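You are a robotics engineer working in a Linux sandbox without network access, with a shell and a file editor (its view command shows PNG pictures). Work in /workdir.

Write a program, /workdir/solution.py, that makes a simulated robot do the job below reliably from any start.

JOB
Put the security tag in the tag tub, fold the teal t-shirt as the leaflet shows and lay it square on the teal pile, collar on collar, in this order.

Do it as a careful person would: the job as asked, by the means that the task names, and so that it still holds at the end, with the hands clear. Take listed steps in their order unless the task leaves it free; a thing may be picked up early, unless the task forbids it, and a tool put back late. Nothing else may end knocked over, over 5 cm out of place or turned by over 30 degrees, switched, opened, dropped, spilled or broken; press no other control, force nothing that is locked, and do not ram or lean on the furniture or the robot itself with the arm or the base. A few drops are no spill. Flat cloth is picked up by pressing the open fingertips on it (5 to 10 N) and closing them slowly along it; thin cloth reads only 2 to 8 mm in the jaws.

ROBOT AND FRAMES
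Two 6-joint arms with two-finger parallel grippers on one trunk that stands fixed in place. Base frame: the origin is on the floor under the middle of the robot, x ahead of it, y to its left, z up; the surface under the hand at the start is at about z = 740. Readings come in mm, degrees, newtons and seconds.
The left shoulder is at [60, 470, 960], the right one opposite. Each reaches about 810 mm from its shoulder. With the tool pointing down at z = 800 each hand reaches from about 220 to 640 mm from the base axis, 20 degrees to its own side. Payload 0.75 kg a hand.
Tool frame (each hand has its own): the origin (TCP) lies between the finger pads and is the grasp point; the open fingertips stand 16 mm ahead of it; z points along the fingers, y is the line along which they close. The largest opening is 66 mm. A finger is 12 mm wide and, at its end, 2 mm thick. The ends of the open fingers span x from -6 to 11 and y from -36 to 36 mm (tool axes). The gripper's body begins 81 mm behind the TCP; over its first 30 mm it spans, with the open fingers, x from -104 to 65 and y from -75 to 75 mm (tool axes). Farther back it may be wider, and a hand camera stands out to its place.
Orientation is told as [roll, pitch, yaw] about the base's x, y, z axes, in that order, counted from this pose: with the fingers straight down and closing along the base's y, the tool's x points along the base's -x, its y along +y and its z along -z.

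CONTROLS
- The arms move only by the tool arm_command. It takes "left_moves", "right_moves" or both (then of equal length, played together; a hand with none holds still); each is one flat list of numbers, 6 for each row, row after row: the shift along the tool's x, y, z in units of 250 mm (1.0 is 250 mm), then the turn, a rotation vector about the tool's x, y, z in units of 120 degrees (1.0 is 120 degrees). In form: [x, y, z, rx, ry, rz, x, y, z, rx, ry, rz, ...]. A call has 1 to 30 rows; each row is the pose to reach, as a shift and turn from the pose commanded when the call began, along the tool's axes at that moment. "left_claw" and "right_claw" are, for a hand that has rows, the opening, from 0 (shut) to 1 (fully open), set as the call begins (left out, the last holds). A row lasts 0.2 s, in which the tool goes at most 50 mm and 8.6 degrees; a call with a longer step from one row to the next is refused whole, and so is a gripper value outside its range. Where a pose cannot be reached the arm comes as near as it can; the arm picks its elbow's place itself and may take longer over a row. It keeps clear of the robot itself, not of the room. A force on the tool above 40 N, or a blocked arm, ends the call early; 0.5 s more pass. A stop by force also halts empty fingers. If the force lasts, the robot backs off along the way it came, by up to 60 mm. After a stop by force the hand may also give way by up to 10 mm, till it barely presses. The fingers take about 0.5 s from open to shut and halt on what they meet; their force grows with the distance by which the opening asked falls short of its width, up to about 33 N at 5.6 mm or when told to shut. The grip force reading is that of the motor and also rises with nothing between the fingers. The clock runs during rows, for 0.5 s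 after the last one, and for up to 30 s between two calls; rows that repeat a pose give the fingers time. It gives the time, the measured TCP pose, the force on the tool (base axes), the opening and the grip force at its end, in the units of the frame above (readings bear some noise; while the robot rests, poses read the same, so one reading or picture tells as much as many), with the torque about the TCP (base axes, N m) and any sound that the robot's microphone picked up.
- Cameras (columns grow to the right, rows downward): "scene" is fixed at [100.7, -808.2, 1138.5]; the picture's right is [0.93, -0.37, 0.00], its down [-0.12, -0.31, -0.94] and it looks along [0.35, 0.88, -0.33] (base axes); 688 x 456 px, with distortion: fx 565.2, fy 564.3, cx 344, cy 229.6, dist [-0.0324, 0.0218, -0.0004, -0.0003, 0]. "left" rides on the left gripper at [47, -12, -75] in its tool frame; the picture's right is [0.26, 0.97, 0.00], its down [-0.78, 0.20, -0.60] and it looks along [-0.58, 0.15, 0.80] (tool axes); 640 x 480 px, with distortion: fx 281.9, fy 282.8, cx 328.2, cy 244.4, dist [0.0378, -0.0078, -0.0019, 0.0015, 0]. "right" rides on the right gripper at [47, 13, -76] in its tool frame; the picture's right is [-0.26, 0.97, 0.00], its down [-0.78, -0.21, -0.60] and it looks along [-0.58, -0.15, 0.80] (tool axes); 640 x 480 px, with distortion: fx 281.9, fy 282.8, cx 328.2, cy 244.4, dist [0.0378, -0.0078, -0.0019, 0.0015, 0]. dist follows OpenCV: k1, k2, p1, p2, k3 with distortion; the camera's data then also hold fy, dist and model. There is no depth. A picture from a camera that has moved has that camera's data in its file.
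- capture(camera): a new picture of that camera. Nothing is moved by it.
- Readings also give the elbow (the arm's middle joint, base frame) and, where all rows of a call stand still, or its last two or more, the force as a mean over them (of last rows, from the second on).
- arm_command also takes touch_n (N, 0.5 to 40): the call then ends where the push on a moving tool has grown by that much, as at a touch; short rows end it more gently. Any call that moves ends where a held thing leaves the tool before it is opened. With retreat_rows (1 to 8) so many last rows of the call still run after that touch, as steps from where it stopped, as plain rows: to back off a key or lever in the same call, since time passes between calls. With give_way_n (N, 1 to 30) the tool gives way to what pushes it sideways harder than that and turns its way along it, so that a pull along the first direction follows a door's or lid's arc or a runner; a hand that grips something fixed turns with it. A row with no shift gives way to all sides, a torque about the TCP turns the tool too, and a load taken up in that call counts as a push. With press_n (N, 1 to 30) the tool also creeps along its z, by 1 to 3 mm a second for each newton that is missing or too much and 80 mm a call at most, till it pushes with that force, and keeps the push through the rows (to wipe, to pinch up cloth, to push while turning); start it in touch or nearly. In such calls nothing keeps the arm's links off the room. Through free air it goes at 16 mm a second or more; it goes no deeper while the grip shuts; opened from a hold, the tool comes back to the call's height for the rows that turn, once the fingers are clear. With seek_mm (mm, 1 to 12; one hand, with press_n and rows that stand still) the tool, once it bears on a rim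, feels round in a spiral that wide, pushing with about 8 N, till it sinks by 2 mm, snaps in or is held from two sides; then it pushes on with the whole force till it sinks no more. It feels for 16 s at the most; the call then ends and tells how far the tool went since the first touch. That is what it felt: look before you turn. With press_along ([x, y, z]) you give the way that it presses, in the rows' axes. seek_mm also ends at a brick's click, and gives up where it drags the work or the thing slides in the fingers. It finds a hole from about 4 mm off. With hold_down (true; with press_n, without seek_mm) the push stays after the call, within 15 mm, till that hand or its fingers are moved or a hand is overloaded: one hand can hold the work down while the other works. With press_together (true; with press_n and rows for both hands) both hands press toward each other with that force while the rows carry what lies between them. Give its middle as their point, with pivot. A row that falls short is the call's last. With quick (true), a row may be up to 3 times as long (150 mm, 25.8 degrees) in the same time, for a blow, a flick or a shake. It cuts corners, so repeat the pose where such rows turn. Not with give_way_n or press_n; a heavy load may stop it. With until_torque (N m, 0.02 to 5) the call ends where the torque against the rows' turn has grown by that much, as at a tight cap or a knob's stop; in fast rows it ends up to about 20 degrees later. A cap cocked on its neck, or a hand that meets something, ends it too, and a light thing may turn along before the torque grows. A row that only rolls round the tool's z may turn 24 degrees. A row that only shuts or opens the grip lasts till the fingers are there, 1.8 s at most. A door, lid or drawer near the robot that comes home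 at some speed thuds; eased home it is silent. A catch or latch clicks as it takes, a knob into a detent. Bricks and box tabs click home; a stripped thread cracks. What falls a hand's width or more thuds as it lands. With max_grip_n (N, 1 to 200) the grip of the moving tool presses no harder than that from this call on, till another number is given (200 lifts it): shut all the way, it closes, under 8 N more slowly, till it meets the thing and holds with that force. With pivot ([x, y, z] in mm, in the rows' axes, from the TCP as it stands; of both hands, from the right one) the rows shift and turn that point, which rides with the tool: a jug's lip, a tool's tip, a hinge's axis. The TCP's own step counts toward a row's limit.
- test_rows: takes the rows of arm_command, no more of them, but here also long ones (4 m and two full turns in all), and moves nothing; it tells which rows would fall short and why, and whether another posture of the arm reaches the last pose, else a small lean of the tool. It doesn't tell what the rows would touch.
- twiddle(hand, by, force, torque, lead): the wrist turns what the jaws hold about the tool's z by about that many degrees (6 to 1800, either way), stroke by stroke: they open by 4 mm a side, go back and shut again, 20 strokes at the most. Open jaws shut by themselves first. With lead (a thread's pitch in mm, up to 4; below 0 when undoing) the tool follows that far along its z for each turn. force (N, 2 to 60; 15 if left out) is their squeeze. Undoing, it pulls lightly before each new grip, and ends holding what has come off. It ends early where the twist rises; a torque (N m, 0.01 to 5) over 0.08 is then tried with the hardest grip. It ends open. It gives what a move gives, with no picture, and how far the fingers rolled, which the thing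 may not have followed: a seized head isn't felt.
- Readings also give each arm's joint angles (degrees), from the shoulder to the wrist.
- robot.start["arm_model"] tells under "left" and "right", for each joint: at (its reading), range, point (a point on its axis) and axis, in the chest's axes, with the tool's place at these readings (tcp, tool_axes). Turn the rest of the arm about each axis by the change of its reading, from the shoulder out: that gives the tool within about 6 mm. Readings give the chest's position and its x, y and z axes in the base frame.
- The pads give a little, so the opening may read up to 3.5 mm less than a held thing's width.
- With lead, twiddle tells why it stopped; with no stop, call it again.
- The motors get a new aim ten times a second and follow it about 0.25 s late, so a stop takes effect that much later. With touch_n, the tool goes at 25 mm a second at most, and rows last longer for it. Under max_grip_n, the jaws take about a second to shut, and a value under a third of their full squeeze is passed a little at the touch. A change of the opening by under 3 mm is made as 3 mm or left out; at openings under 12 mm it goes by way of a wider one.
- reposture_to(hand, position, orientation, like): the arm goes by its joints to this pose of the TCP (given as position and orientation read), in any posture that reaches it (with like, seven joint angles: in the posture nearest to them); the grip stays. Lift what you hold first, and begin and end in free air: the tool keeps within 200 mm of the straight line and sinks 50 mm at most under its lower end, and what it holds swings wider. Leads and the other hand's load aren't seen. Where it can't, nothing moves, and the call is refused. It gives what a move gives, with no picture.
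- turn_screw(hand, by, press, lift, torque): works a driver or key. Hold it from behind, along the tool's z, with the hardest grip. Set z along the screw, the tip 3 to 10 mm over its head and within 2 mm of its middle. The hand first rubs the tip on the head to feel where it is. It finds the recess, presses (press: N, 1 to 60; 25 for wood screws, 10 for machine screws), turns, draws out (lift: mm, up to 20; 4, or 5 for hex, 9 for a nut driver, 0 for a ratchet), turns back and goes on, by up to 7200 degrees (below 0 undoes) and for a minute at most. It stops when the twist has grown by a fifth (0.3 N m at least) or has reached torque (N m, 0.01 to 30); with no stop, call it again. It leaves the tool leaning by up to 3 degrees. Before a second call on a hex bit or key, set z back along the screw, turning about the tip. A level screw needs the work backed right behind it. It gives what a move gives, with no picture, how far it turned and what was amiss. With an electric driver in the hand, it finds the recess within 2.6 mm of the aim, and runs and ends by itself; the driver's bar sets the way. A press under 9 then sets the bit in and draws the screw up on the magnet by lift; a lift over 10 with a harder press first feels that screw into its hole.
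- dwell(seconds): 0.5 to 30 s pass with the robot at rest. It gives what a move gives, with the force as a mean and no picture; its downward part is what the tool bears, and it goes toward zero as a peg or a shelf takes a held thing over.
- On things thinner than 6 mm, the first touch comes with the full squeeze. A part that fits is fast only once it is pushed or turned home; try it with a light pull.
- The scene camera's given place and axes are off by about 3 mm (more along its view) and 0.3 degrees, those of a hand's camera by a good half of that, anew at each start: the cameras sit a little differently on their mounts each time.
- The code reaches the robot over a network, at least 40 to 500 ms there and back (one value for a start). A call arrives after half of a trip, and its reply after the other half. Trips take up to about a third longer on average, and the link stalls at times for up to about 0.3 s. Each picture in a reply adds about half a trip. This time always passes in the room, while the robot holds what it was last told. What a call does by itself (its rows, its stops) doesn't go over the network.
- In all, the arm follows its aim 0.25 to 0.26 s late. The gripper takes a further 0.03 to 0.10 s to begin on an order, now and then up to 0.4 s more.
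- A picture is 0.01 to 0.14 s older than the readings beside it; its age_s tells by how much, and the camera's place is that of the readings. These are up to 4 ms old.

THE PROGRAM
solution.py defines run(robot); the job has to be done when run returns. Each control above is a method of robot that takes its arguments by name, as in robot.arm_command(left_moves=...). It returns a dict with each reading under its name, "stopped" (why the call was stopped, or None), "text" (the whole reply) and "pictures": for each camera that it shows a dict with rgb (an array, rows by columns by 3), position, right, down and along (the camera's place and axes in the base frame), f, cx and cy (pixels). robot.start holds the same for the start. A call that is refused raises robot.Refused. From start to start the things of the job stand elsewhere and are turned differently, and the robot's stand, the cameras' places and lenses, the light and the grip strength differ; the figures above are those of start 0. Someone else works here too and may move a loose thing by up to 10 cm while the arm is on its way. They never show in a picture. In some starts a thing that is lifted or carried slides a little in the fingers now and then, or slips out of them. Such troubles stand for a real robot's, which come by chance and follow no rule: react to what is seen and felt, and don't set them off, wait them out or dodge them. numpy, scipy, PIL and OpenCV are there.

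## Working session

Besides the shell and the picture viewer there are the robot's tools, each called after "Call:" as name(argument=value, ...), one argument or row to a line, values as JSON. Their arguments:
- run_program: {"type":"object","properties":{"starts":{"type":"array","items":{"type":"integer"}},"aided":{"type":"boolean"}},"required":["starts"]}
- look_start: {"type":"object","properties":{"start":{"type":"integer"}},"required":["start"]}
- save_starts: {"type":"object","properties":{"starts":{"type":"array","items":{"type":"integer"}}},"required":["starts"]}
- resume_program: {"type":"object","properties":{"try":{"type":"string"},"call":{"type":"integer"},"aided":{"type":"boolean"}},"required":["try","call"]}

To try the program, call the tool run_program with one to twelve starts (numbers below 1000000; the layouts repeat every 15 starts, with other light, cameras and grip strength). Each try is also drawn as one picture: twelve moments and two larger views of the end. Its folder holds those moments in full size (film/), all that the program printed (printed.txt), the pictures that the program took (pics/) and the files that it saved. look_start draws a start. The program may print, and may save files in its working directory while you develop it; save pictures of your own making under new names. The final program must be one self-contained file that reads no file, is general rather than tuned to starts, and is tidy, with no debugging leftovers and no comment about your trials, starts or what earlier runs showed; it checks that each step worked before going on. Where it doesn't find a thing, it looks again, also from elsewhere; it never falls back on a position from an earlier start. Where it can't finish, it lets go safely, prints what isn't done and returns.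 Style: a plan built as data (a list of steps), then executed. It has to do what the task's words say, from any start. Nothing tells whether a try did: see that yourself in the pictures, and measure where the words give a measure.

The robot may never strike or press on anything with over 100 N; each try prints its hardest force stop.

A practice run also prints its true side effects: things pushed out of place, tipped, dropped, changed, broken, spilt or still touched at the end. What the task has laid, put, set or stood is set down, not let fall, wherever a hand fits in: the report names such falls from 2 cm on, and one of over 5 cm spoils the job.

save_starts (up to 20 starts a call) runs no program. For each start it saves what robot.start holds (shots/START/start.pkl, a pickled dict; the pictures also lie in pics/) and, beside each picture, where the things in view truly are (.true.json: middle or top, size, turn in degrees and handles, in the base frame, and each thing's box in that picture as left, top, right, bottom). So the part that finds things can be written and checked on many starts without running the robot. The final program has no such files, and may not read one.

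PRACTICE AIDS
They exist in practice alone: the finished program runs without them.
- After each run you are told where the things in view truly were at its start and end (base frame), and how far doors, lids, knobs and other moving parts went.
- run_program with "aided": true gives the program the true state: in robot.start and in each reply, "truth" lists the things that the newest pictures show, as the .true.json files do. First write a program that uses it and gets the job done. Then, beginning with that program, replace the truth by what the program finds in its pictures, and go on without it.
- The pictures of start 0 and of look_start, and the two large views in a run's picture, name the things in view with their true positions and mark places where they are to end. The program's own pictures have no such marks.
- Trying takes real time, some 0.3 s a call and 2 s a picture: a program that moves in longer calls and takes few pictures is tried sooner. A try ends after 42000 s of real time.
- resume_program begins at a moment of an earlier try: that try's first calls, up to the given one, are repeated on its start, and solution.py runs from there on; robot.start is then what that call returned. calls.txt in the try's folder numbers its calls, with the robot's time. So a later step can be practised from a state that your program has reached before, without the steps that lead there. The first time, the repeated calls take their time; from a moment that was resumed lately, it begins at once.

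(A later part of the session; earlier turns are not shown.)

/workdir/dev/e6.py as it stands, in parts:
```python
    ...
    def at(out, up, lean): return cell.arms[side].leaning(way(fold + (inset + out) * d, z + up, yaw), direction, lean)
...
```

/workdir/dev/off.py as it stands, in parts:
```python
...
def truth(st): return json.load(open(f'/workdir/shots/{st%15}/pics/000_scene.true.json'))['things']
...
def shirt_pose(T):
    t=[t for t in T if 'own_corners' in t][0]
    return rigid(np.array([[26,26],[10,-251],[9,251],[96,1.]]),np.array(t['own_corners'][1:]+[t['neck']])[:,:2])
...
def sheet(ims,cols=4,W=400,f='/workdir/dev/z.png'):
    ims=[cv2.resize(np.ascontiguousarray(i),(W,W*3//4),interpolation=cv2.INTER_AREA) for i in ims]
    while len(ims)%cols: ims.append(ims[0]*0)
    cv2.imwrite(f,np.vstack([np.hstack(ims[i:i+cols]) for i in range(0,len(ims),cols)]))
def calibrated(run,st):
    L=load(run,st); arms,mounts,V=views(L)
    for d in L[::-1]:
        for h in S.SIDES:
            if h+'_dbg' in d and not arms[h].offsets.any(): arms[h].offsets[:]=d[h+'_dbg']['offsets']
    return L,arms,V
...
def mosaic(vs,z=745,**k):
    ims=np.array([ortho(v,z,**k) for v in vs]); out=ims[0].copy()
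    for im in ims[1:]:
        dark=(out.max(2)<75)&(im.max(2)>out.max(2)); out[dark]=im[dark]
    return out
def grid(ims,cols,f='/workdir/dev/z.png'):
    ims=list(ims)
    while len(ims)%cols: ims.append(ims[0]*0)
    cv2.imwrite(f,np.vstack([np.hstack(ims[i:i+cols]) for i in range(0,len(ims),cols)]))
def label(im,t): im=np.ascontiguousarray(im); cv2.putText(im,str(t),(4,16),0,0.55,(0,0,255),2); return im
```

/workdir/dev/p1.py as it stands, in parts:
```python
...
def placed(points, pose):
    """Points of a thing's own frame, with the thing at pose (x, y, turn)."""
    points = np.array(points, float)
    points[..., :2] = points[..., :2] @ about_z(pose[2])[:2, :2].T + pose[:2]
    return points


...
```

```bash
cd /workdir; cat dev/e6.py dev/spy.py dev/off.py dev/fake.py; cat dev/r4.py dev/r5.py dev/r7.py; ls runs
```

```text
CENTRES={0:(501,142),1:(430,76),2:(499,60),3:(442,114),4:(464,99),5:(414,80),6:(478,105),7:(489,132),8:(462,107),9:(431,35),10:(434,-29),11:(433,118),12:(431,1),13:(419,25),14:(443,178)}
def layout(robot):
    t=[t for t in robot.start['truth'] if t['name']=='teal t-shirt'][0]['centre']
    return min(CENTRES,key=lambda k:np.hypot(CENTRES[k][0]-t[0],CENTRES[k][1]-t[1]))
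# sleeve (s,d,a), side (s,d), slack, release height, hem opening, route
VARS={0:((18,9,22),(24,7),25,10,66,'II'),
      1:((20,6,0),(24,5),25,22,40,'II'),
      2:((45,6,0),(24,7),25,10,66,'I'),
      3:((18,9,22),(40,7),45,22,66,'III'),
      5:((20,6,0),(24,9),45,10,50,'III'),
      6:((18,9,22),(24,7),10,22,40,'I'),
      8:((45,6,0),(40,7),45,22,50,'II'),
      9:((20,3,0),(24,3),25,10,66,'III'),
      10:((45,4,0),(60,7),25,35,66,'II'),
      12:((20,6,0),(24,7),25,35,50,'I'),
      13:((70,6,0),(24,7),25,22,66,'III'),
      11:((20,6,0),(40,5),45,10,66,'II')}
WIDTH=32

def level_grip(arm, xy, z, axis, near_yaw):
    """Fingers closing along a bearing, leaning about that line only."""
    yaw = wrap(axis - 90, near_yaw, 180)
    point = arm.within_reach(way(xy, z - 14, yaw), wrap(yaw, bearing(np.array(xy[:2]) - arm.shoulder[:2]), 180))
    return raised(point, 14 + 6 * np.sin(np.radians(np.linalg.norm(point[4:]))))

def seam_grip(arm, corner, toward, centre, s, d, a, z, near_yaw):
    along = bearing(toward - corner)
    turn = np.sign(wrap(bearing(centre[:2] - corner[:2]) - along))
    for extra in (0, 8, 16, 24, 32, 40):
        xy = corner[:2] + s * heading(along) + (d + extra / 6) * heading(along + 90 * turn)
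        try: g = level_grip(arm, xy, z, along + turn * (a + extra), near_yaw)
        except Trouble: continue
        if np.linalg.norm(g[4:]) < 34: break
    return g

def trace(cell, points, pose, views, rough=(40, 30, 20, 12), spread=5):
    rigid = Shape("teal", points, pose, False)
    fit([rigid], views, limits=rough)
    shape = Shape("teal", points, rigid.pose, False, supple(points, spread))
    fit([shape], views, limits=(25, 15, 10, 6))
    note('   trace', shape.pose, shape.support)
    return shape

def overview(cell):
    return cell.look_from({'left': way((430, 360), 1070, -90), 'right': way((400, -200), 1070, 85)}) + cell.look('scene')

def pinch(cell, choose, views, opening, press=12, lift=25):
    H = cell.hands
    for attempt in range(3):
        grips = choose()
        seen = cell.look_from({s: raised(g, 90) for s, g in grips.items()})
        fit([cell.shirt], views[:2] * (attempt == 0) + seen, limits=(15, 10, 6, 4))
        grips = choose()
        if attempt == 0: todo = list(grips)
        note('   grips', grips)
        H.go({s: raised(g, 18) for s, g in grips.items()}, opening=min(66, opening + 4 * attempt)); H.settle(grips)
        H.go({s: raised(g, -press - 3 * attempt) for s, g in grips.items()}, step=14)
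        H.stay(grips, opening=0)
        H.go({s: raised(g, lift) for s, g in grips.items()}, step=25)
        cell.look(*grips)
        if min(H.width(s) for s in grips) > 0.6: return grips
        note('MISSED')
        H.go({s: raised(g, 2) for s, g in grips.items()}, step=25); H.stay(grips, opening=min(66, opening + 6))
    raise Trouble('no pinch')

def let_go(cell, sides, opening, away=(0, 0)):
    H = cell.hands
    H.stay(sides, opening=opening)
    H.follow({s: [H.aim(s) + [*away, 15, 0, 0, 0], H.aim(s) + [*away, 80, 0, 0, 0]] for s in sides})

def arc(start, end, height, shares):
    return [np.r_[start[:2] + (end[:2] - start[:2]) * (1 - np.cos(np.pi * t)) / 2, max(746 + height * np.sin(np.pi * t), end[2] * (t > .5)),
                  start[3:] + t * (end[3:] - start[3:])] for t in shares] + [end]

def scoop(cell, side, edge, direction, z, tilt, near_yaw, opening=46, depth=14):
    H = cell.hands; d = heading(direction); c, s = heading(tilt); half = opening / 2 + 1
    g = way(edge[:2] + (depth + half * c) * d, z + half * s - 3, wrap(direction + 90, near_yaw, 180), tilt * d)
    before = g - np.r_[(depth + 18) * d, 0, 0, 0, 0]
    H.follow({side: [raised(before, 90), raised(before, 14)]}, opening=opening); H.settle([side])
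    H.follow({side: [before, g]}, step=12); cell.look(side)
    H.stay([side], opening=0)
    return g

def lay_packet(cell, side, fold, direction, z, yaw, tilt, inset=25):
    H = cell.hands; d = heading(direction); L = 229 - inset
    def at(out, up, lean): return cell.arms[side].leaning(way(fold + (inset + out) * d, z + up, yaw), direction, lean)
    H.follow({side: [at(L + 40, L + 35, 15)]}, step=35); H.settle([side]); cell.look('scene')
    H.follow({side: [at(L + 35, L + 5, 15), at(L - 15, L - 22, 20), at(L / 2 - 25, L / 2, 35), at(22, 45, tilt), at(0, 17, tilt)]}, step=20)
    cell.look('scene')
    H.stay([side], opening=34)
    H.follow({side: [at(-20, 22, tilt), at(-55, 22, tilt), at(-55, 100, tilt - 15)]}, step=20)

def lift_packet(cell, side, g, direction):
    d = heading(direction)
    cell.hands.follow({side: [way(g[:2] + 15 * d, g[2] + 50, g[3], g[4:] * .7), way(g[:2] + 150 * d, 740 + 200, g[3], g[4:] * .2), way(g[:2] + 160 * d, 740 + 260, g[3])]}, step=25)
    cell.look('scene')
    if cell.hands.width(side) < .6: raise Trouble('no packet')

def slide(cell, starts, ends, press=16):
    H = cell.hands
    H.follow({s: [raised(p, 70), raised(p, 22)] for s, p in starts.items()}, opening=66); H.settle(starts)
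    H.go({s: raised(p, -press) for s, p in starts.items()}, step=20)
    H.go({s: raised(p, -press) for s, p in ends.items()}, step=15)
    H.go({s: raised(p, 60) for s, p in ends.items()}, step=25)

def run(robot):
    robot = Spy(robot); cell = Cell(robot); H = robot.hands = cell.hands; L, R = cell.arms['left'], cell.arms['right']
    try:
        k = layout(robot); sleeve, side, slack, high, hem_opening, route = VARS[k]; note('VAR', k, VARS[k])
        survey(cell)
        for attempt in range(3):
            try: move_tag(cell); break
            except Trouble as e:
                note('TROUBLE', e); H.go({h: raised(H.aim(h), 100) for h in SIDES}, opening=66)
                views = overview(cell); cell.tag = find_tag(views)
                if cell.tag.pose[1] < 60: break
        note('#### hang')
        def first():
            P = cell.shirt.pose; at = lambda *p: placed(p, P)
            return {'right': seam_grip(R, at(1, -262), at(68, -151), at(-40, -200), *sleeve, 744, 140),
                    'left': seam_grip(L, at(26, 26), at(-101, -163), at(-100, 0), *side, 0, 748, -30)}
        P0 = cell.shirt.pose.copy()
        g = pinch(cell, first, cell.views[-2:], WIDTH - 2, 10)
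        P = cell.shirt.pose
        ur, vr = (about_z(-P[2])[:2, :2] @ (g['right'][:2] - P[:2])) * [1, -1]
        ul, vl = -335 + side[0], 168 - side[1]
        yr, yl = g['right'][3] - 90 - P[2], 0
        ys = -150 + 109 - ur; dy = ur - ul - slack; hang = 262 + vr - 10
        def both(x, z, share=1, lean=0): return {'right': way((x, ys), z, g['right'][3] + share * (yr - g['right'][3])), 'left': way((x, ys + dy), z - (vr - 10 - vl), g['left'][3] + share * (yl - g['left'][3]), (lean, 0))}
        def route_of(*pts): return {h: [p[h] for p in pts] for h in SIDES}
        H.follow(route_of(both(420, 1050, .6), both(220, 740 + hang + 25)))
        H.settle(SIDES); cell.look('scene')
        H.follow(route_of(both(220, 740 + hang + 3), both(305, 740 + hang - 22), both(430, 740 + hang - 145), both(600, 740 + hang - 325, 1, 15), both(605, 740 + vr - 100, 1, 15)), step=28)
        seen = cell.look('scene', 'left', 'right')
        note('#### far fold')
        T = [t for t in LOG[-3]['truth'] if 'own_corners' in t][0]; neck, hem = np.array(T['neck'][:2]), np.array(T['own_corners'][0][:2])
        turn = bearing(neck - hem) - bearing([430, 168]); P = np.r_[neck - 95 * heading(turn), turn]; note('   pose', P)
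        P[2] = np.clip(P[2], -96, -84)
        ends = {'right': way(placed((ur - 5, 191 - vr + high ** 2 / 150), P), 746 + high, yr), 'left': way(placed((ul + 10, 191 - vl + high ** 2 / 90), P), 746 + high, yl, (20, 0))}
        routes = {}
        for h, r in (('right', vr - 95), ('left', vl - 95)):
            start = ends[h].copy(); start[:2] = 2 * H.aim(h)[:2] - ends[h][:2]; routes[h] = arc(start, ends[h], .87 * r, (.65, .8, .9))
        H.follow(routes, step=22)
        let_go(cell, SIDES, 44)
        views = overview(cell)
        cell.shirt = trace(cell, outline(OPEN_SIDE, FOLDED_SIDE), P, views[:2], spread=7)
        note('#### near fold')
        def second():
            p = cell.shirt.points(); c = cell.shirt.pose
            along = (p[-2] - p[-1]) / np.linalg.norm(p[-2] - p[-1])
            return {'right': seam_grip(R, p[-3], p[-2], p[-4], *sleeve[:2], 0, 744, 57),
                    'left': seam_grip(L, p[-7], p[-6], c, *side, 0, 744, 0)}
        g = pinch(cell, second, views, WIDTH, 12, 15)
        p = cell.shirt.points(); P = cell.shirt.pose; out = heading(bearing(p[6] - p[9]) + 90)
        routes = {}
        for h, anchor in (('right', p[6]), ('left', p[9])):
            r = (anchor[:2] - 189 * out - g[h][:2]) @ out
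            end = way(g[h][:2] + out * (2 * r - 2 - high ** 2 / (1.2 * r)), 748 + high + 4 * (h == 'right'), g[h][3]); note('   radius', h, r)
            routes[h] = arc(g[h], end, .85 * r, (.2, .35, .5, .65, .8, .9))
        H.follow(routes, step=25)
        let_go(cell, SIDES, 44)
        views = overview(cell); STRIP = outline(FOLDED_SIDE, FOLDED_SIDE)
        cell.shirt = trace(cell, STRIP, P, views[:2])
        if route != 'II':
            note('#### slide strip')
            P = cell.shirt.pose; Q = np.array([335, -45, -90.]); spots = {'right': (20, -25), 'left': (-240, -25)}
            slide(cell, {h: level_grip(cell.arms[h], placed(s, P), 750, P[2], 0) for h, s in spots.items()},
                  {h: level_grip(cell.arms[h], placed(np.array(s) + [0 if h == 'right' else -8, 0], Q), 750, Q[2], 0) for h, s in spots.items()})
            views = overview(cell); cell.shirt = trace(cell, STRIP, Q, views[:2], (70, 50, 35, 25, 15, 10))
        note('#### hem')
        def third():
            p = cell.shirt.points(); P = cell.shirt.pose
            return {'left': level_grip(L, p[10, :2] + 9 * heading(P[2]), 746, P[2] + 90, -90)}
        H.go({'right': way((380, -250), 1070, 85)})
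        g = pinch(cell, third, views, hem_opening, 18, 15)['left']
        P = cell.shirt.pose.copy(); d = heading(P[2]); p = cell.shirt.points()
        pull = 170 if route == 'II' else 0
        start = g - np.r_[pull * d, 0, 0, 0, 0]; P[:2] -= pull * d
        end = way(p[2, :2] - (pull + 14) * d, 756 + min(high, 22), g[3], 15 * d)
        if pull: H.go({'left': raised(start, 15)}, step=25); cell.look('scene')
        pts = arc(start, end, 165, (.15, .3, .4, .5, .6, .7, .8, .9))
        H.follow({'left': pts[:4]}, step=30); cell.look('scene')
        H.follow({'left': pts[4:]}, step=25)
        let_go(cell, ['left'], 66)
        views = overview(cell); PACKET = outline(PACKET_SIDE, PACKET_SIDE)
        cell.shirt = trace(cell, PACKET, P, views[:2], (60, 40, 30, 20, 12), 7)
        note('#### packet')
        P = cell.shirt.pose; fold = cell.shirt.points()[9]; pile = cell.pile.pose
        if route == 'II':
            g = scoop(cell, 'left', fold, P[2], 740, 52, 0); lift_packet(cell, 'left', g, P[2])
            c = 35; F = np.array([350., 20])
            lay_packet(cell, 'left', F, c, 740, g[3] + c - (P[2] + 180), 38)
            views = overview(cell)
            cell.shirt = trace(cell, PACKET, [*(F + 120 * heading(c)), c], views[:2], (60, 40, 30, 20, 12), 7)
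            P = cell.shirt.pose; fold = cell.shirt.points()[9]
            g = scoop(cell, 'right', fold, P[2], 740, 42, 125); lift_packet(cell, 'right', g, P[2]); yaw = g[3] + pile[2] - P[2]
        elif route == 'I':
            Q = np.array([460, 0, 15.])
            slide(cell, {'right': level_grip(R, P[:2], 756, P[2], 0)}, {'right': level_grip(R, Q[:2], 756, Q[2], 105)}, 22)
            views = overview(cell)
            cell.shirt = trace(cell, PACKET, Q, views[:2], (80, 60, 40, 30, 20, 12), 7)
            P = cell.shirt.pose; fold = cell.shirt.points()[9]
            g = scoop(cell, 'right', fold, P[2], 740, 42, 105); lift_packet(cell, 'right', g, P[2]); yaw = g[3] + pile[2] - P[2] - 180
        else:
            H.go({'left': way((430, 450), 1070, -90)})
            g = pinch(cell, lambda: {'right': level_grip(R, cell.shirt.points()[9, :2] + (12 if k in (3, 9) else 2) * heading(cell.shirt.pose[2]), 746, cell.shirt.pose[2], 180)}, views, 66, 20, 20)['right']
            lift_packet(cell, 'right', g, P[2]); yaw = g[3] + pile[2] - P[2] - 180
        H.go({'right': way(H.aim('right') + [0, -40, 0, 0, 0, 0], 1060, (yaw + g[3]) / 2)}, step=35)
        lay_packet(cell, 'right', placed((-115, 0), pile), pile[2], 802, yaw, 50)
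        H.go({'right': way(placed((-130, 0), pile), 1020, pile[2])}, opening=66); cell.look('right', 'scene')
        H.go({'right': way(placed((-20, 150), pile), 980, pile[2] - 90)}); cell.look('right')
    except Trouble as e: note('TROUBLE', e)
    except robot.Refused as e: note('REFUSED', e)
    finally: robot.save()


import pickle, time
np.set_printoptions(precision=1, suppress=True, linewidth=200)
LOG = []
def note(*a):
    with open('notes.txt', 'a') as f: print(*a, file=f)
class Spy:
    def __init__(s, robot):
        s.r = robot; s.start = robot.start; s.Refused = robot.Refused; s.hands = None; s.n = 0; s.t0 = time.time()
        LOG.append({**robot.start, 'call': 'start'})
    def __getattr__(s, name):
        def f(**kw):
            rep = getattr(s.r, name)(**kw); s.n += 1
            d = {**rep, 'call': name, 'n': s.n, 'args': {k: v for k, v in kw.items() if 'moves' not in k}}; LOG.append(d)
            if name == 'arm_command':
                for h in SIDES:
                    if h + '_moves' in kw and s.hands:
                        a = s.hands.arms[h]; m = a.miss(rep); d[h + '_dbg'] = dict(angles=a.angles.copy(), play=a.play.copy(), trim=a.trim.copy(), aim=a.aim.copy(), offsets=a.offsets.copy())
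                        note(f"{s.n:3d} t={rep['time']:.1f} w={time.time()-s.t0:.0f} {h[0]} n={len(kw[h+'_moves'])//6} at={a.waypoint(rep)} miss={m[:3]} F={np.array(rep[h+'_ft_force'])} g={rep[h+'_grip_width']} gf={rep[h+'_finger_force']} {str(rep['stopped'])[:90] if rep['stopped'] else ''}")
            else: note(f"{s.n:3d} {name} {kw if name!='test_rows' else ''}")
            for t in rep.get('truth', []):
                if t['name'] == 'teal t-shirt' and name == 'capture' and kw['camera'] == 'scene': note('    SHIRT', t.get('own_corners'), 'neck', t.get('neck'), 'top', t.get('top_z'), 'open', t.get('lies_open'))
            return rep
        return f
    def save(s):
        for d in LOG:
            for p in d.get('pictures', {}).values():
                if not isinstance(p['rgb'], bytes): p['rgb'] = cv2.imencode('.png', p['rgb'])[1].tobytes()
        pickle.dump(LOG, open('log.pkl', 'wb'))
import sys,pickle,glob,numpy as np,cv2,time,json
sys.path.insert(0,'/workdir'); import solution as S
np.set_printoptions(precision=1,suppress=True,linewidth=200)
def load(run,st):
    L=pickle.load(open(f'/workdir/runs/{run:03d}_start{st}/log.pkl','rb'))
    for d in L:
        for p in d.get('pictures',{}).values():
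            if isinstance(p['rgb'],bytes): p['rgb']=cv2.imdecode(np.frombuffer(p['rgb'],np.uint8),1)
    return L
def views(L,arms=None,mounts=None):
    arms=arms or {h:S.Arm(h,L[0]) for h in S.SIDES}; mounts=mounts or {c:np.zeros(6) for c in ('left','right','scene')}; V=[]
    for d in L:
        if 'left_position' in d: last=d
        for c,p in d.get('pictures',{}).items():
            v=S.View(p,mounts[c],arms.get(c),last); v.cam=c; v.rgb=p['rgb']; v.n=d.get('n',0); v.pic=p; V.append(v)
    return arms,mounts,V
def truth(st): return json.load(open(f'/workdir/shots/{st%15}/pics/000_scene.true.json'))['things']
def rigid(A,B):
    a,b=A-A.mean(0),B-B.mean(0); th=np.arctan2((a[:,0]*b[:,1]-a[:,1]*b[:,0]).sum(),(a*b).sum())
    R=np.array([[np.cos(th),-np.sin(th)],[np.sin(th),np.cos(th)]]); return np.r_[B.mean(0)-R@A.mean(0),np.degrees(th)]
def shirt_pose(T):
    t=[t for t in T if 'own_corners' in t][0]
    return rigid(np.array([[26,26],[10,-251],[9,251],[96,1.]]),np.array(t['own_corners'][1:]+[t['neck']])[:,:2])
def draw(v,shapes,cols=('teal',),limit=8):
    im=v.rgb[:,:,::-1].copy(); pos,ax=v.frame()
    def px(P): return cv2.projectPoints(np.asarray(P,float).reshape(-1,3),np.zeros(3),np.zeros(3),v.matrix,v.distortion)[0][:,0]
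    for c in cols:
        r,_=v.edges(c)
        if len(r):
            for q in px(np.c_[r,np.ones(len(r))]): cv2.circle(im,tuple(int(x) for x in q),1,(255,0,0),-1)
    for s in shapes:
        seen=(s.points()-pos)@ax; ok=(seen[:,2]>15)&(np.abs(seen[:,:2]).max(1)<1.6*seen[:,2])
        if ok.sum()<3: continue
        q=px(seen[ok]).astype(np.int32)
        cv2.polylines(im,[cv2.convexHull(q) if s.solid else q],True,(0,0,255),1)
    return im if v.cam=='scene' else im[::-1,::-1]
def sheet(ims,cols=4,W=400,f='/workdir/dev/z.png'):
    ims=[cv2.resize(np.ascontiguousarray(i),(W,W*3//4),interpolation=cv2.INTER_AREA) for i in ims]
    while len(ims)%cols: ims.append(ims[0]*0)
    cv2.imwrite(f,np.vstack([np.hstack(ims[i:i+cols]) for i in range(0,len(ims),cols)]))
def calibrated(run,st):
    L=load(run,st); arms,mounts,V=views(L)
    for d in L[::-1]:
        for h in S.SIDES:
            if h+'_dbg' in d and not arms[h].offsets.any(): arms[h].offsets[:]=d[h+'_dbg']['offsets']
    return L,arms,V
def ortho(v,z=745,x0=150,x1=700,y0=-280,y1=380,s=.75):
    X,Y=np.meshgrid(np.arange(x1,x0,-1/s),np.arange(y1,y0,-1/s),indexing='ij')
    v.masks['rgb']=v.rgb[:,:,::-1].copy(); return v.sample('rgb',np.dstack([X,Y,np.full_like(X,z)])).astype(np.uint8)
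def mosaic(vs,z=745,**k):
    ims=np.array([ortho(v,z,**k) for v in vs]); out=ims[0].copy()
    for im in ims[1:]:
        dark=(out.max(2)<75)&(im.max(2)>out.max(2)); out[dark]=im[dark]
    return out
def grid(ims,cols,f='/workdir/dev/z.png'):
    ims=list(ims)
    while len(ims)%cols: ims.append(ims[0]*0)
    cv2.imwrite(f,np.vstack([np.hstack(ims[i:i+cols]) for i in range(0,len(ims),cols)]))
def label(im,t): im=np.ascontiguousarray(im); cv2.putText(im,str(t),(4,16),0,0.55,(0,0,255),2); return im
"""kinematic stand-in for dry runs"""
import sys,pickle,numpy as np,importlib.util,os,time
spec=importlib.util.spec_from_file_location('sol','/workdir/solution.py'); S=importlib.util.module_from_spec(spec); spec.loader.exec_module(S)
sys.path.insert(0,'/workdir/dev'); import off
from scipy.spatial.transform import Rotation as Rot
class Fake:
    class Refused(Exception): pass
    def __init__(s,st):
        s.n=st; s.start=pickle.load(open(f'/workdir/shots/{st}/start.pkl','rb')); s.start['truth']=off.truth(st); s.pics=s.start['pictures']
        s.st={k:v for k,v in s.start.items() if k not in('pictures',)}; s.st.update(stopped=None,text=''); s.arms={h:S.Arm(h,s.start) for h in S.SIDES}; s.bad=set()
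    def say(s,*a):
        key=a[:2]+(len(S.LOG),)
        if key not in s.bad: s.bad.add(key); print('  call',len(S.LOG),*a)
    def arm_command(s,**kw):
        for h,a in s.arms.items():
            if h+'_moves' not in kw: continue
            rows=np.array(kw[h+'_moves']).reshape(-1,6); p0,R0=a.command; lp,lR=p0,R0
            for r in rows:
                p=p0+R0@r[:3]*250; R=R0@S.rotation(r[3:]*120)
                d,t=np.linalg.norm(p-lp),np.linalg.norm(S.rotation_vector(R@lR.T))
                if d>50 or t>8.6: s.say('STEP',h,d,t,p)
                q=a.joints(p,R)
                if q[1]>81 or q[4]>125 or q[4]<12 or abs(q[3])>95 or q[2]<16 or abs(q[5])>172: s.say('JOINT',h,q.round(),p.round())
                for c in ([x,y,z] for x in(-104,65) for y in(-75,75) for z in(-81,-111)):
                    w=p+R@c
                    if w[2]<745 or (w[0]<150 and w[2]<840): s.say('BODY',h,w.round(),p.round())
                lp,lR=p,R
            a.command=(p,R); p,R=a.pose(a.joints(p,R)-S.JOINT_FRICTION*s.H().arms[h].play)
            s.st[h+'_position']=list(p); s.st[h+'_orientation']=list(Rot.from_matrix(R@S.DOWN).as_euler('xyz',degrees=True))
            if h+'_claw' in kw: s.st[h+'_grip_width']=max(3.5,kw[h+'_claw']*66)
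        s.st['time']+=len(rows)*.2+.8
        return dict(s.st)
    def H(s): return S.LOG[0]['spy'].hands
    def capture(s,camera):
        return dict(text='',pictures={},truth=[dict(name='x',neck=[508,-136,742],own_corners=[[340,294,742]])])
if __name__=='__main__':
    init=S.Spy.__init__
    def i2(s,r): init(s,r); S.LOG[0]['spy']=s
    S.Spy.__init__=i2; S.Spy.save=lambda s:None; S.fit=lambda *a,**k:None
    os.makedirs('/tmp/fk',exist_ok=True); os.chdir('/tmp/fk')
    PILES={2:(570,-330,0),}
    def survey(cell):
        T=cell.robot.start['truth']; f=[t for t in T if 'folded' in t['name']]; tub=[t for t in T if t['name']=='tag tub' and 'centre' in t][0]['centre']
        cell.shirt=S.Shape('teal',S.RUMPLED,off.shirt_pose(T),False); cell.pile=S.Shape('teal',S.PILE,[*(f[0]['centre'][:2] if f else (570,-330)),float(os.environ.get('TURN',0))])
        cell.tub=S.Shape('yellow',S.TUB,[*tub[:2],0]); cell.hands.go(S.SURVEY[1])
    S.survey=survey; S.move_tag=lambda c:None
    for st in sys.argv[1:]:
        open('notes.txt','w'); S.LOG.clear(); t=time.time(); S.run(Fake(int(st))); n=open('notes.txt').read().splitlines(); print(st,'cpu',round(time.time()-t,1),[l for l in n if 'TROUBLE' in l],[l for l in n if ' t=' in l][-1][:14])
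import sys,re,glob
run=int(sys.argv[1])
for f in sorted(glob.glob(f'/workdir/runs/{run:03d}_start*/notes.txt'),key=lambda f:int(re.search(r'start(\d+)',f)[1])):
    out=[];L=open(f).read().splitlines()
    for i,l in enumerate(L):
        if l.startswith('VAR'): out.append(l[4:].replace(' ',''))
        if l.startswith('####'): out.append('|'+l[5:])
        if l.startswith('MISSED'): out.append('X')
        if l.startswith(('TROUBLE','REFUSED')): out.append('!'+l[8:80])
        m=re.match(r'\s*(\d+) t=.* ([lr]) n=1 .* g=([\d.]+) gf=([\d.]+)',l)
        if m and float(m[4])>3 and float(m[3])<15: out.append(m[2]+m[3])
    print(re.search(r'start(\d+)',f)[1],' '.join(out), re.findall(r'w=(\d+)',' '.join(L))[-1]+'s')
from off import *
run=int(sys.argv[1]); ims=[]
for st in map(int,sys.argv[2:]):
    L,arms,V=calibrated(run,st)
    sc=[v for v in V if v.cam=='scene' and v.n and [t for t in [d for d in L if d.get('n')==v.n][0]['truth'] if t.get('top_z',0)>1200]]
    n=sc[0].n; after=[v for v in V if v.n>=n]; sc=[v for v in after if v.cam=='scene']
    for v,c,r in ((sc[0],(235,50,980),300),(sc[1],(430,50,790),230),(sc[2],(430,50,760),230)):
        pos,ax=v.frame(); c=(np.array(c)-pos)@ax; u=(c[:2]/c[2]*v.matrix[0,0]+v.matrix[:2,2]); q=int(r*v.matrix[0,0]/c[2])
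        w=150 if r==300 else 430
        ims.append(label(cv2.resize(cv2.getRectSubPix(v.rgb[:,:,::-1].copy(),(q if r==300 else 2*q,2*q if r==300 else int(1.4*q)),tuple(u)),(w,300),interpolation=cv2.INTER_CUBIC),st))
    vs=[v for v in after if v.n in(sc[2].n-2,sc[2].n-1)]
    ims.append(mosaic(vs,745,x0=180,x1=680,y0=-200,y1=380,s=.6))
cv2.imwrite('z.png',np.vstack([np.hstack(ims[i:i+4]) for i in range(0,len(ims),4)]))
from off import *
run,st,n0=map(int,sys.argv[1:4]); L,arms,V=calibrated(run,st); ims=[]
for v in V:
    if v.n<n0: continue
    if v.cam=='scene':
        pos,ax=v.frame(); c=(np.array([480,130,790])-pos)@ax; u=(c[:2]/c[2]*v.matrix[0,0]+v.matrix[:2,2]); q=int(230*v.matrix[0,0]/c[2])
        ims.append(label(cv2.resize(cv2.getRectSubPix(v.rgb[:,:,::-1].copy(),(2*q,int(1.5*q)),tuple(u)),(400,300),interpolation=cv2.INTER_CUBIC),f'{v.n} scene'))
    elif len(sys.argv)<5 or v.cam in sys.argv[4:]: ims.append(label(v.rgb[::-1,::-1,::-1],f'{v.n} {v.cam}'))
sheet(ims[:16],4)
002_start0
003_start0
004_start0
004_start11
004_start4
004_start9
005_start0
005_start1
005_start10
005_start12
005_start13
005_start14
005_start2
005_start3
005_start5
005_start6
005_start7
005_start8
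006_start0
006_start1
006_start10
006_start12
006_start13
006_start14
006_start2
006_start3
006_start5
006_start6
006_start7
006_start8
007_start0
007_start1
007_start10
007_start11
007_start12
007_start13
007_start2
007_start3
007_start5
007_start6
007_start8
007_start9
```

View /workdir/start0/pics/000_scene.png

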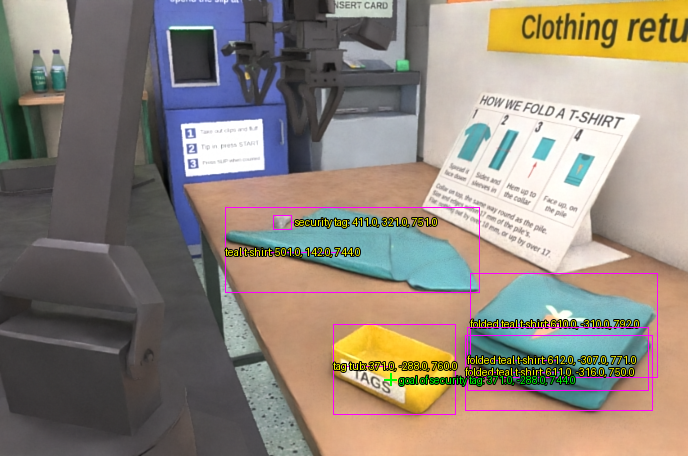

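```bash
cd /workdir/dev; cat r3.py r6.py; cat > q1.py <<'E'
from off import *
ims=[]
for st in (0,1,2,10,12,13):
    L,arms,V=calibrated(7,st)
    vs=[v for v in V if v.cam!='scene'][2:6]
    ims.append(label(mosaic(vs,745,x0=130,x1=830,y0=-560,y1=560,s=.55),st))
grid(ims,2)
E
python q1.py; cat ../shots/0/pics/000_scene.true.json | head -c 2500
```

```text
from off import *
ims=[]
for st in [0,1,2,3,6,7,8,10,12,13]:
    try: L,arms,V=calibrated(6,st)
    except Exception as e: print(st,e); continue
    vs=[v for v in V if v.cam=='left']; ims.append(label(ortho(vs[-1],750,x0=440,x1=640,y0=130,y1=330,s=1.6),f'{st}'))
grid(ims,5)
from off import *
ims=[]
def px(v,P):
    pos,ax=v.frame(); return cv2.projectPoints((np.asarray(P,float).reshape(-1,3)-pos)@ax,np.zeros(3),np.zeros(3),v.matrix,v.distortion)[0][:,0]
for run,st in [(7,12),(7,1),(6,12),(6,10),(7,5),(6,2)]:
    L,arms,V=calibrated(run,st)
    for v in V:
        if v.cam!='scene' or not v.n: continue
        T=[t for t in [d for d in L if d.get('n')==v.n][0]['truth'] if t.get('top_z',0)>1200]
        if T: break
    T=T[0]; im=cv2.resize(v.rgb[:,:,::-1],None,fx=2.2,fy=2.2,interpolation=cv2.INTER_CUBIC); q=px(v,T['own_corners']+[T['neck']])*2.2
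    for p in q: cv2.circle(im,tuple(int(a) for a in p),4,(0,0,255),-1)
    c=q.mean(0); im=cv2.getRectSubPix(im,(260,700),(c[0],350)); ims.append(label(im,f'{run} {st}'))
grid(ims,6)
{"time_s": 0.0, "things": [{"name": "security tag", "centre": [411.0, 321.0, 751.0], "size": [60.0, 25.0, 23.0], "yaw": -129.0, "tilt": 0, "foot_top_z": [740.0, 763.0], "box": [273, 215, 291, 229]}, {"name": "tag tub", "top": [371.0, -288.0, 744.0], "size": [124.0, 74.0], "yaw": -61.0}, {"name": "teal t-shirt", "centre": [501.0, 142.0, 744.0], "corners": [[690.0, 96.0, 742.0], [532.0, 388.0, 742.0], [276.0, 265.0, 751.0], [609.0, -124.0, 743.0]], "top_z": 758.0, "own_corners": [[294.0, 305.0, 745.0], [593.0, 162.0, 747.0], [618.0, -115.0, 743.0], [543.0, 382.0, 741.0]], "lies_open": 0.75, "neck": [666.0, 147.0, 742.0], "box": [225, 207, 479, 292]}, {"name": "tag tub", "centre": [371.0, -288.0, 760.0], "size": [130.0, 80.0, 40.0], "yaw": -61.0, "tilt": 0, "foot_top_z": [740.0, 780.0], "box": [333, 324, 455, 414]}, {"name": "folded teal t-shirt", "centre": [610.0, -310.0, 792.0], "size": [189.0, 229.0, 21.0], "yaw": -62.0, "tilt": 0, "foot_top_z": [782.0, 802.0], "box": [470, 273, 657, 377]}, {"name": "folded teal t-shirt", "centre": [612.0, -307.0, 771.0], "size": [189.0, 229.0, 21.0], "yaw": -61.0, "tilt": 0, "foot_top_z": [758.0, 783.0], "box": [467, 327, 648, 390]}, {"name": "folded teal t-shirt", "centre": [611.0, -316.0, 750.0], "size": [189.0, 229.0, 21.0], "yaw": -64.0, "tilt": 0, "foot_top_z": [738.0, 762.0], "box": [465, 335, 652, 410]}]}
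```

View /workdir/dev/z.png

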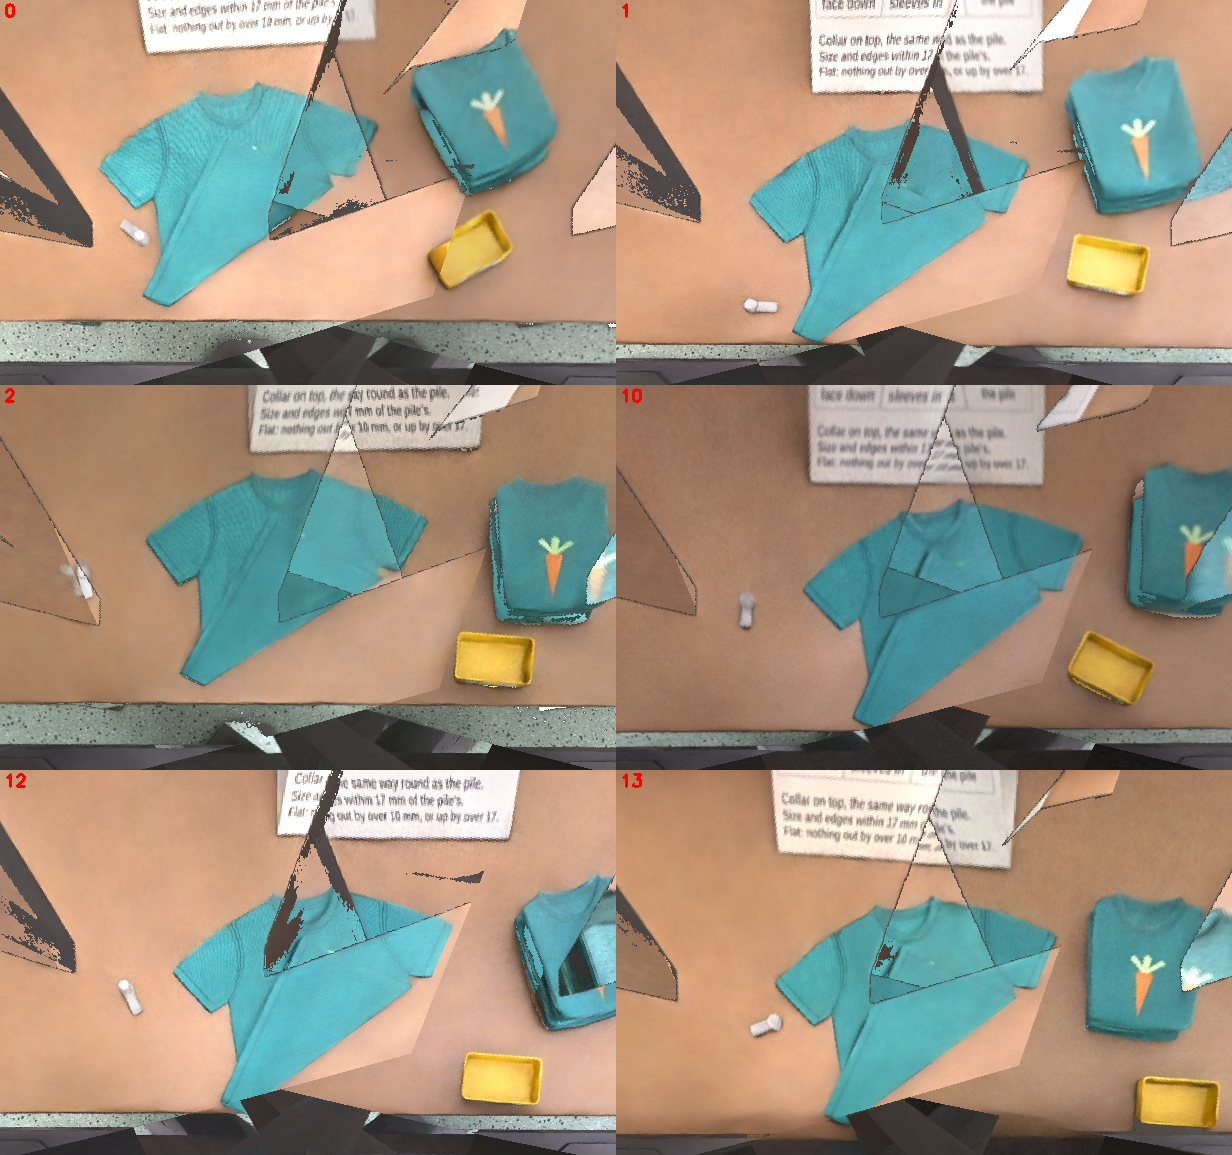

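```bash
cd /workdir/dev; for r in 5 6 7; do python r4.py $r 2>&1 | cut -c1-200; echo; done; python r6.py
```

```text
0  62s
1  63s
2  57s
3  61s
5  63s
6  59s
7  61s
8  56s
10  56s
12  56s
13  66s
14  63s

0 0press28 !a move ended early: stopped in row 4 (left hand): the held thing left th 435s
1 1press22 !a move ended early: stopped in row 3 (left hand): the held thing left th 324s
2 2press36 449s
3 3slow28 519s
5 5slow22 X 313s
6 6plain28 l2.2 r3.5 421s
7 7plain22 l0.0 r3.6 X 262s
8 8plain36 l6.4 r3.2 514s
10 10press28 469s
12 12steps28 l4.8 536s
13 13steps22 l3.4 r1.9 536s
14 14slow36 !a move ended early: a pose is out of reach 367s

0 0((18,9,22),(24,7),25,10,66,'II') |hang l4.6 X l5.8 r2.8 |far fold |near fold !a move ended early: stopped in row 3 (left hand): the force on the tool  813s
1 1((20,6,0),(24,5),25,22,40,'II') !a move ended early: stopped in row 6 (left hand): the held thing left th |hang l3.2 r2.5 |far fold |near fold l3.2 r0.0 X l3.2 r0.0 l3.2 r3.2 |hem l4.3 |packet l0.0
2 2((45,6,0),(24,7),25,10,66,'I') |hang l4.3 r3.0 |far fold |near fold l4.0 r0.0 X l3.5 r0.0 l3.8 r0.0 X l3.2 r0.0 !a move ended early: stopped in row 3 (left hand): the force on the tool  779s
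3 3((18,9,22),(40,7),45,22,66,'III') |hang l3.7 r1.4 !a move ended early: stopped in row 3 (right hand): the held thing left t 287s
5 5((20,6,0),(24,9),45,10,50,'III') |hang l2.5 r1.0 |far fold |near fold l5.7 r0.0 X l4.6 r0.0 l3.6 r0.0 X l3.4 r0.0 l4.9 r0.0 X l3.5 r0.0 !no pinch 823s
6 6((18,9,22),(24,7),10,22,40,'I') |hang l4.3 X l2.2 r3.2 |far fold |near fold l3.6 r0.0 X l3.5 r0.0 l3.6 r0.0 X l3.5 r0.0 l3.6 r0.0 X l3.4 r0.0 !no pinch 840s
8 8((45,6,0),(40,7),45,22,50,'II') |hang l4.6 X l6.2 r4.8 !a move ended early: stopped in row 10 (right hand): the held thing left  716s
9 9((20,3,0),(24,3),25,10,66,'III') |hang l4.5 r2.1 !a move ended early: stopped in row 3 (right hand): the held thing left t 300s
10 10((45,4,0),(60,7),25,35,66,'II') |hang l3.8 r3.8 !a move ended early: stopped in row 12 (right hand): the held thing left  371s
11 11((20,6,0),(40,5),45,10,66,'II') !a move ended early: a pose is out of reach |hang l4.0 r2.0 !a move ended early: stopped in row 5 (right hand): the held thing left t 407s
12 12((20,6,0),(24,7),25,35,50,'I') |hang l4.4 r3.1 |far fold |near fold l3.4 r0.0 X l3.4 r0.0 l3.4 r0.0 X l3.1 r0.0 l6.8 r0.0 X l3.7 r0.0 !no pinch 839s
13 13((70,6,0),(24,7),25,22,66,'III') |hang l3.0 r2.2 !a move ended early: stopped in row 3 (right hand): the held thing left t 293s
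```

View /workdir/dev/z.png

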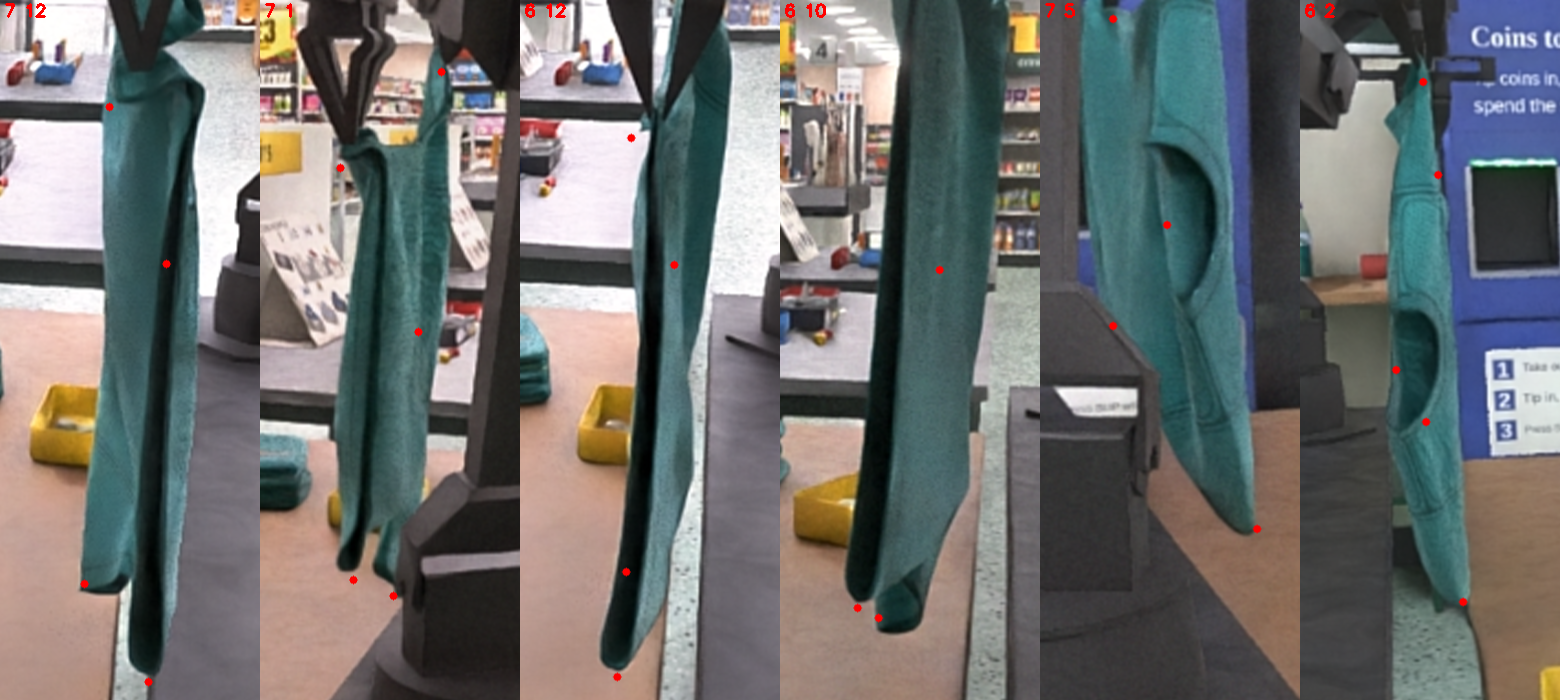

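```bash
cd /workdir/dev; cat > q2.py <<'E'
from off import *
ims=[]
for run,st in [(6,10),(6,12),(6,2),(7,1),(7,12),(7,5)]:
    L,arms,V=calibrated(run,st); got={}
    for v in V:
        if v.cam=='scene' or not v.n: continue
        last=[d for d in L if 'left_position' in d and d.get('n',0)<v.n][-1]
        w=last[v.cam+'_grip_width']
        if 0.5<w<9 and v.cam not in got:
            got[v.cam]=1; im=v.rgb[::-1,::-1,::-1]; ims.append(label(im[60:330,140:500],f'{run} {st} {v.cam} {w}'))
sheet(ims,4,380)
for st in range(15):
    T=truth(st); P=shirt_pose(T); at=lambda *p:S.placed(p,P); R=lambda p,y:int(np.hypot(p[0]-60,p[1]-y))
    f=[t for t in T if 'folded' in t['name']]; tub=[t for t in T if t['name']=='tag tub' and 'centre' in t][0]
    print(st,P.round(),'Lhem',at(-248,213).round(),R(at(-248,213),-470),'Lsh',R(at(92,92),470),'Rsh',R(at(92,-92),-470),R(at(92,-92),470),'corner',R(at(26,26),-470),R(at(26,26),470),'pile',f[0]['centre'][:2] if f else None,'tub',tub['centre'][:2])
E
python q2.py
```

```text
0 [571. 132.   8.] Lhem [294. 306.] 810 Lsh 633 Rsh 808 742 corner 826 615 pile [610.0, -310.0] tub [371.0, -288.0]
1 [500.  65.   8.] Lhem [225. 243.] 731 Lsh 599 Rsh 710 727 corner 729 595 pile [566.0, -370.0] tub [343.0, -331.0]
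2 [568.  45.   4.] Lhem [306. 240.] 751 Lsh 677 Rsh 742 792 corner 760 663 pile None tub [327.0, -330.0]
3 [512. 108.  11.] Lhem [229. 270.] 759 Lsh 584 Rsh 753 709 corner 770 577 pile [500.0, -337.0] tub [269.0, -329.0]
4 [535.  97.  15.] Lhem [241. 240.] 732 Lsh 599 Rsh 772 733 corner 776 599 pile [555.0, -357.0] tub [350.0, -366.0]
5 [483.  67.   7.] Lhem [212. 251.] 736 Lsh 586 Rsh 696 713 corner 720 581 pile [447.0, -402.0] tub [242.0, -412.0]
6 [548. 108.  19.] Lhem [244. 228.] 721 Lsh 597 Rsh 798 735 corner 792 601 pile [491.0, -322.0] tub [282.0, -323.0]
7 [559. 125.  10.] Lhem [278. 291.] 791 Lsh 621 Rsh 798 737 corner 813 608 pile [558.0, -319.0] tub [326.0, -330.0]
8 [533. 102.  12.] Lhem [245. 256.] 748 Lsh 601 Rsh 768 729 corner 778 597 pile [545.0, -309.0] tub [300.0, -336.0]
9 [501.  23.   7.] Lhem [230. 206.] 697 Lsh 625 Rsh 681 757 corner 698 624 pile [468.0, -371.0] tub [260.0, -351.0]
10 [505. -37.  10.] Lhem [224. 131.] 622 Lsh 656 Rsh 657 801 corner 656 666 pile [526.0, -467.0] tub [305.0, -334.0]
11 [503. 119.  17.] Lhem [205. 251.] 735 Lsh 557 Rsh 767 694 corner 773 560 pile [433.0, -312.0] tub [236.0, -293.0]
12 [501.  -8.   9.] Lhem [222. 163.] 653 Lsh 636 Rsh 669 777 corner 675 643 pile [482.0, -482.0] tub [264.0, -344.0]
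13 [489.  17.   9.] Lhem [210. 187.] 673 Lsh 612 Rsh 673 752 corner 685 618 pile [460.0, -386.0] tub [227.0, -449.0]
14 [514. 174.  13.] Lhem [224. 325.] 811 Lsh 554 Rsh 805 671 corner 824 542 pile [476.0, -328.0] tub [256.0, -289.0]
```

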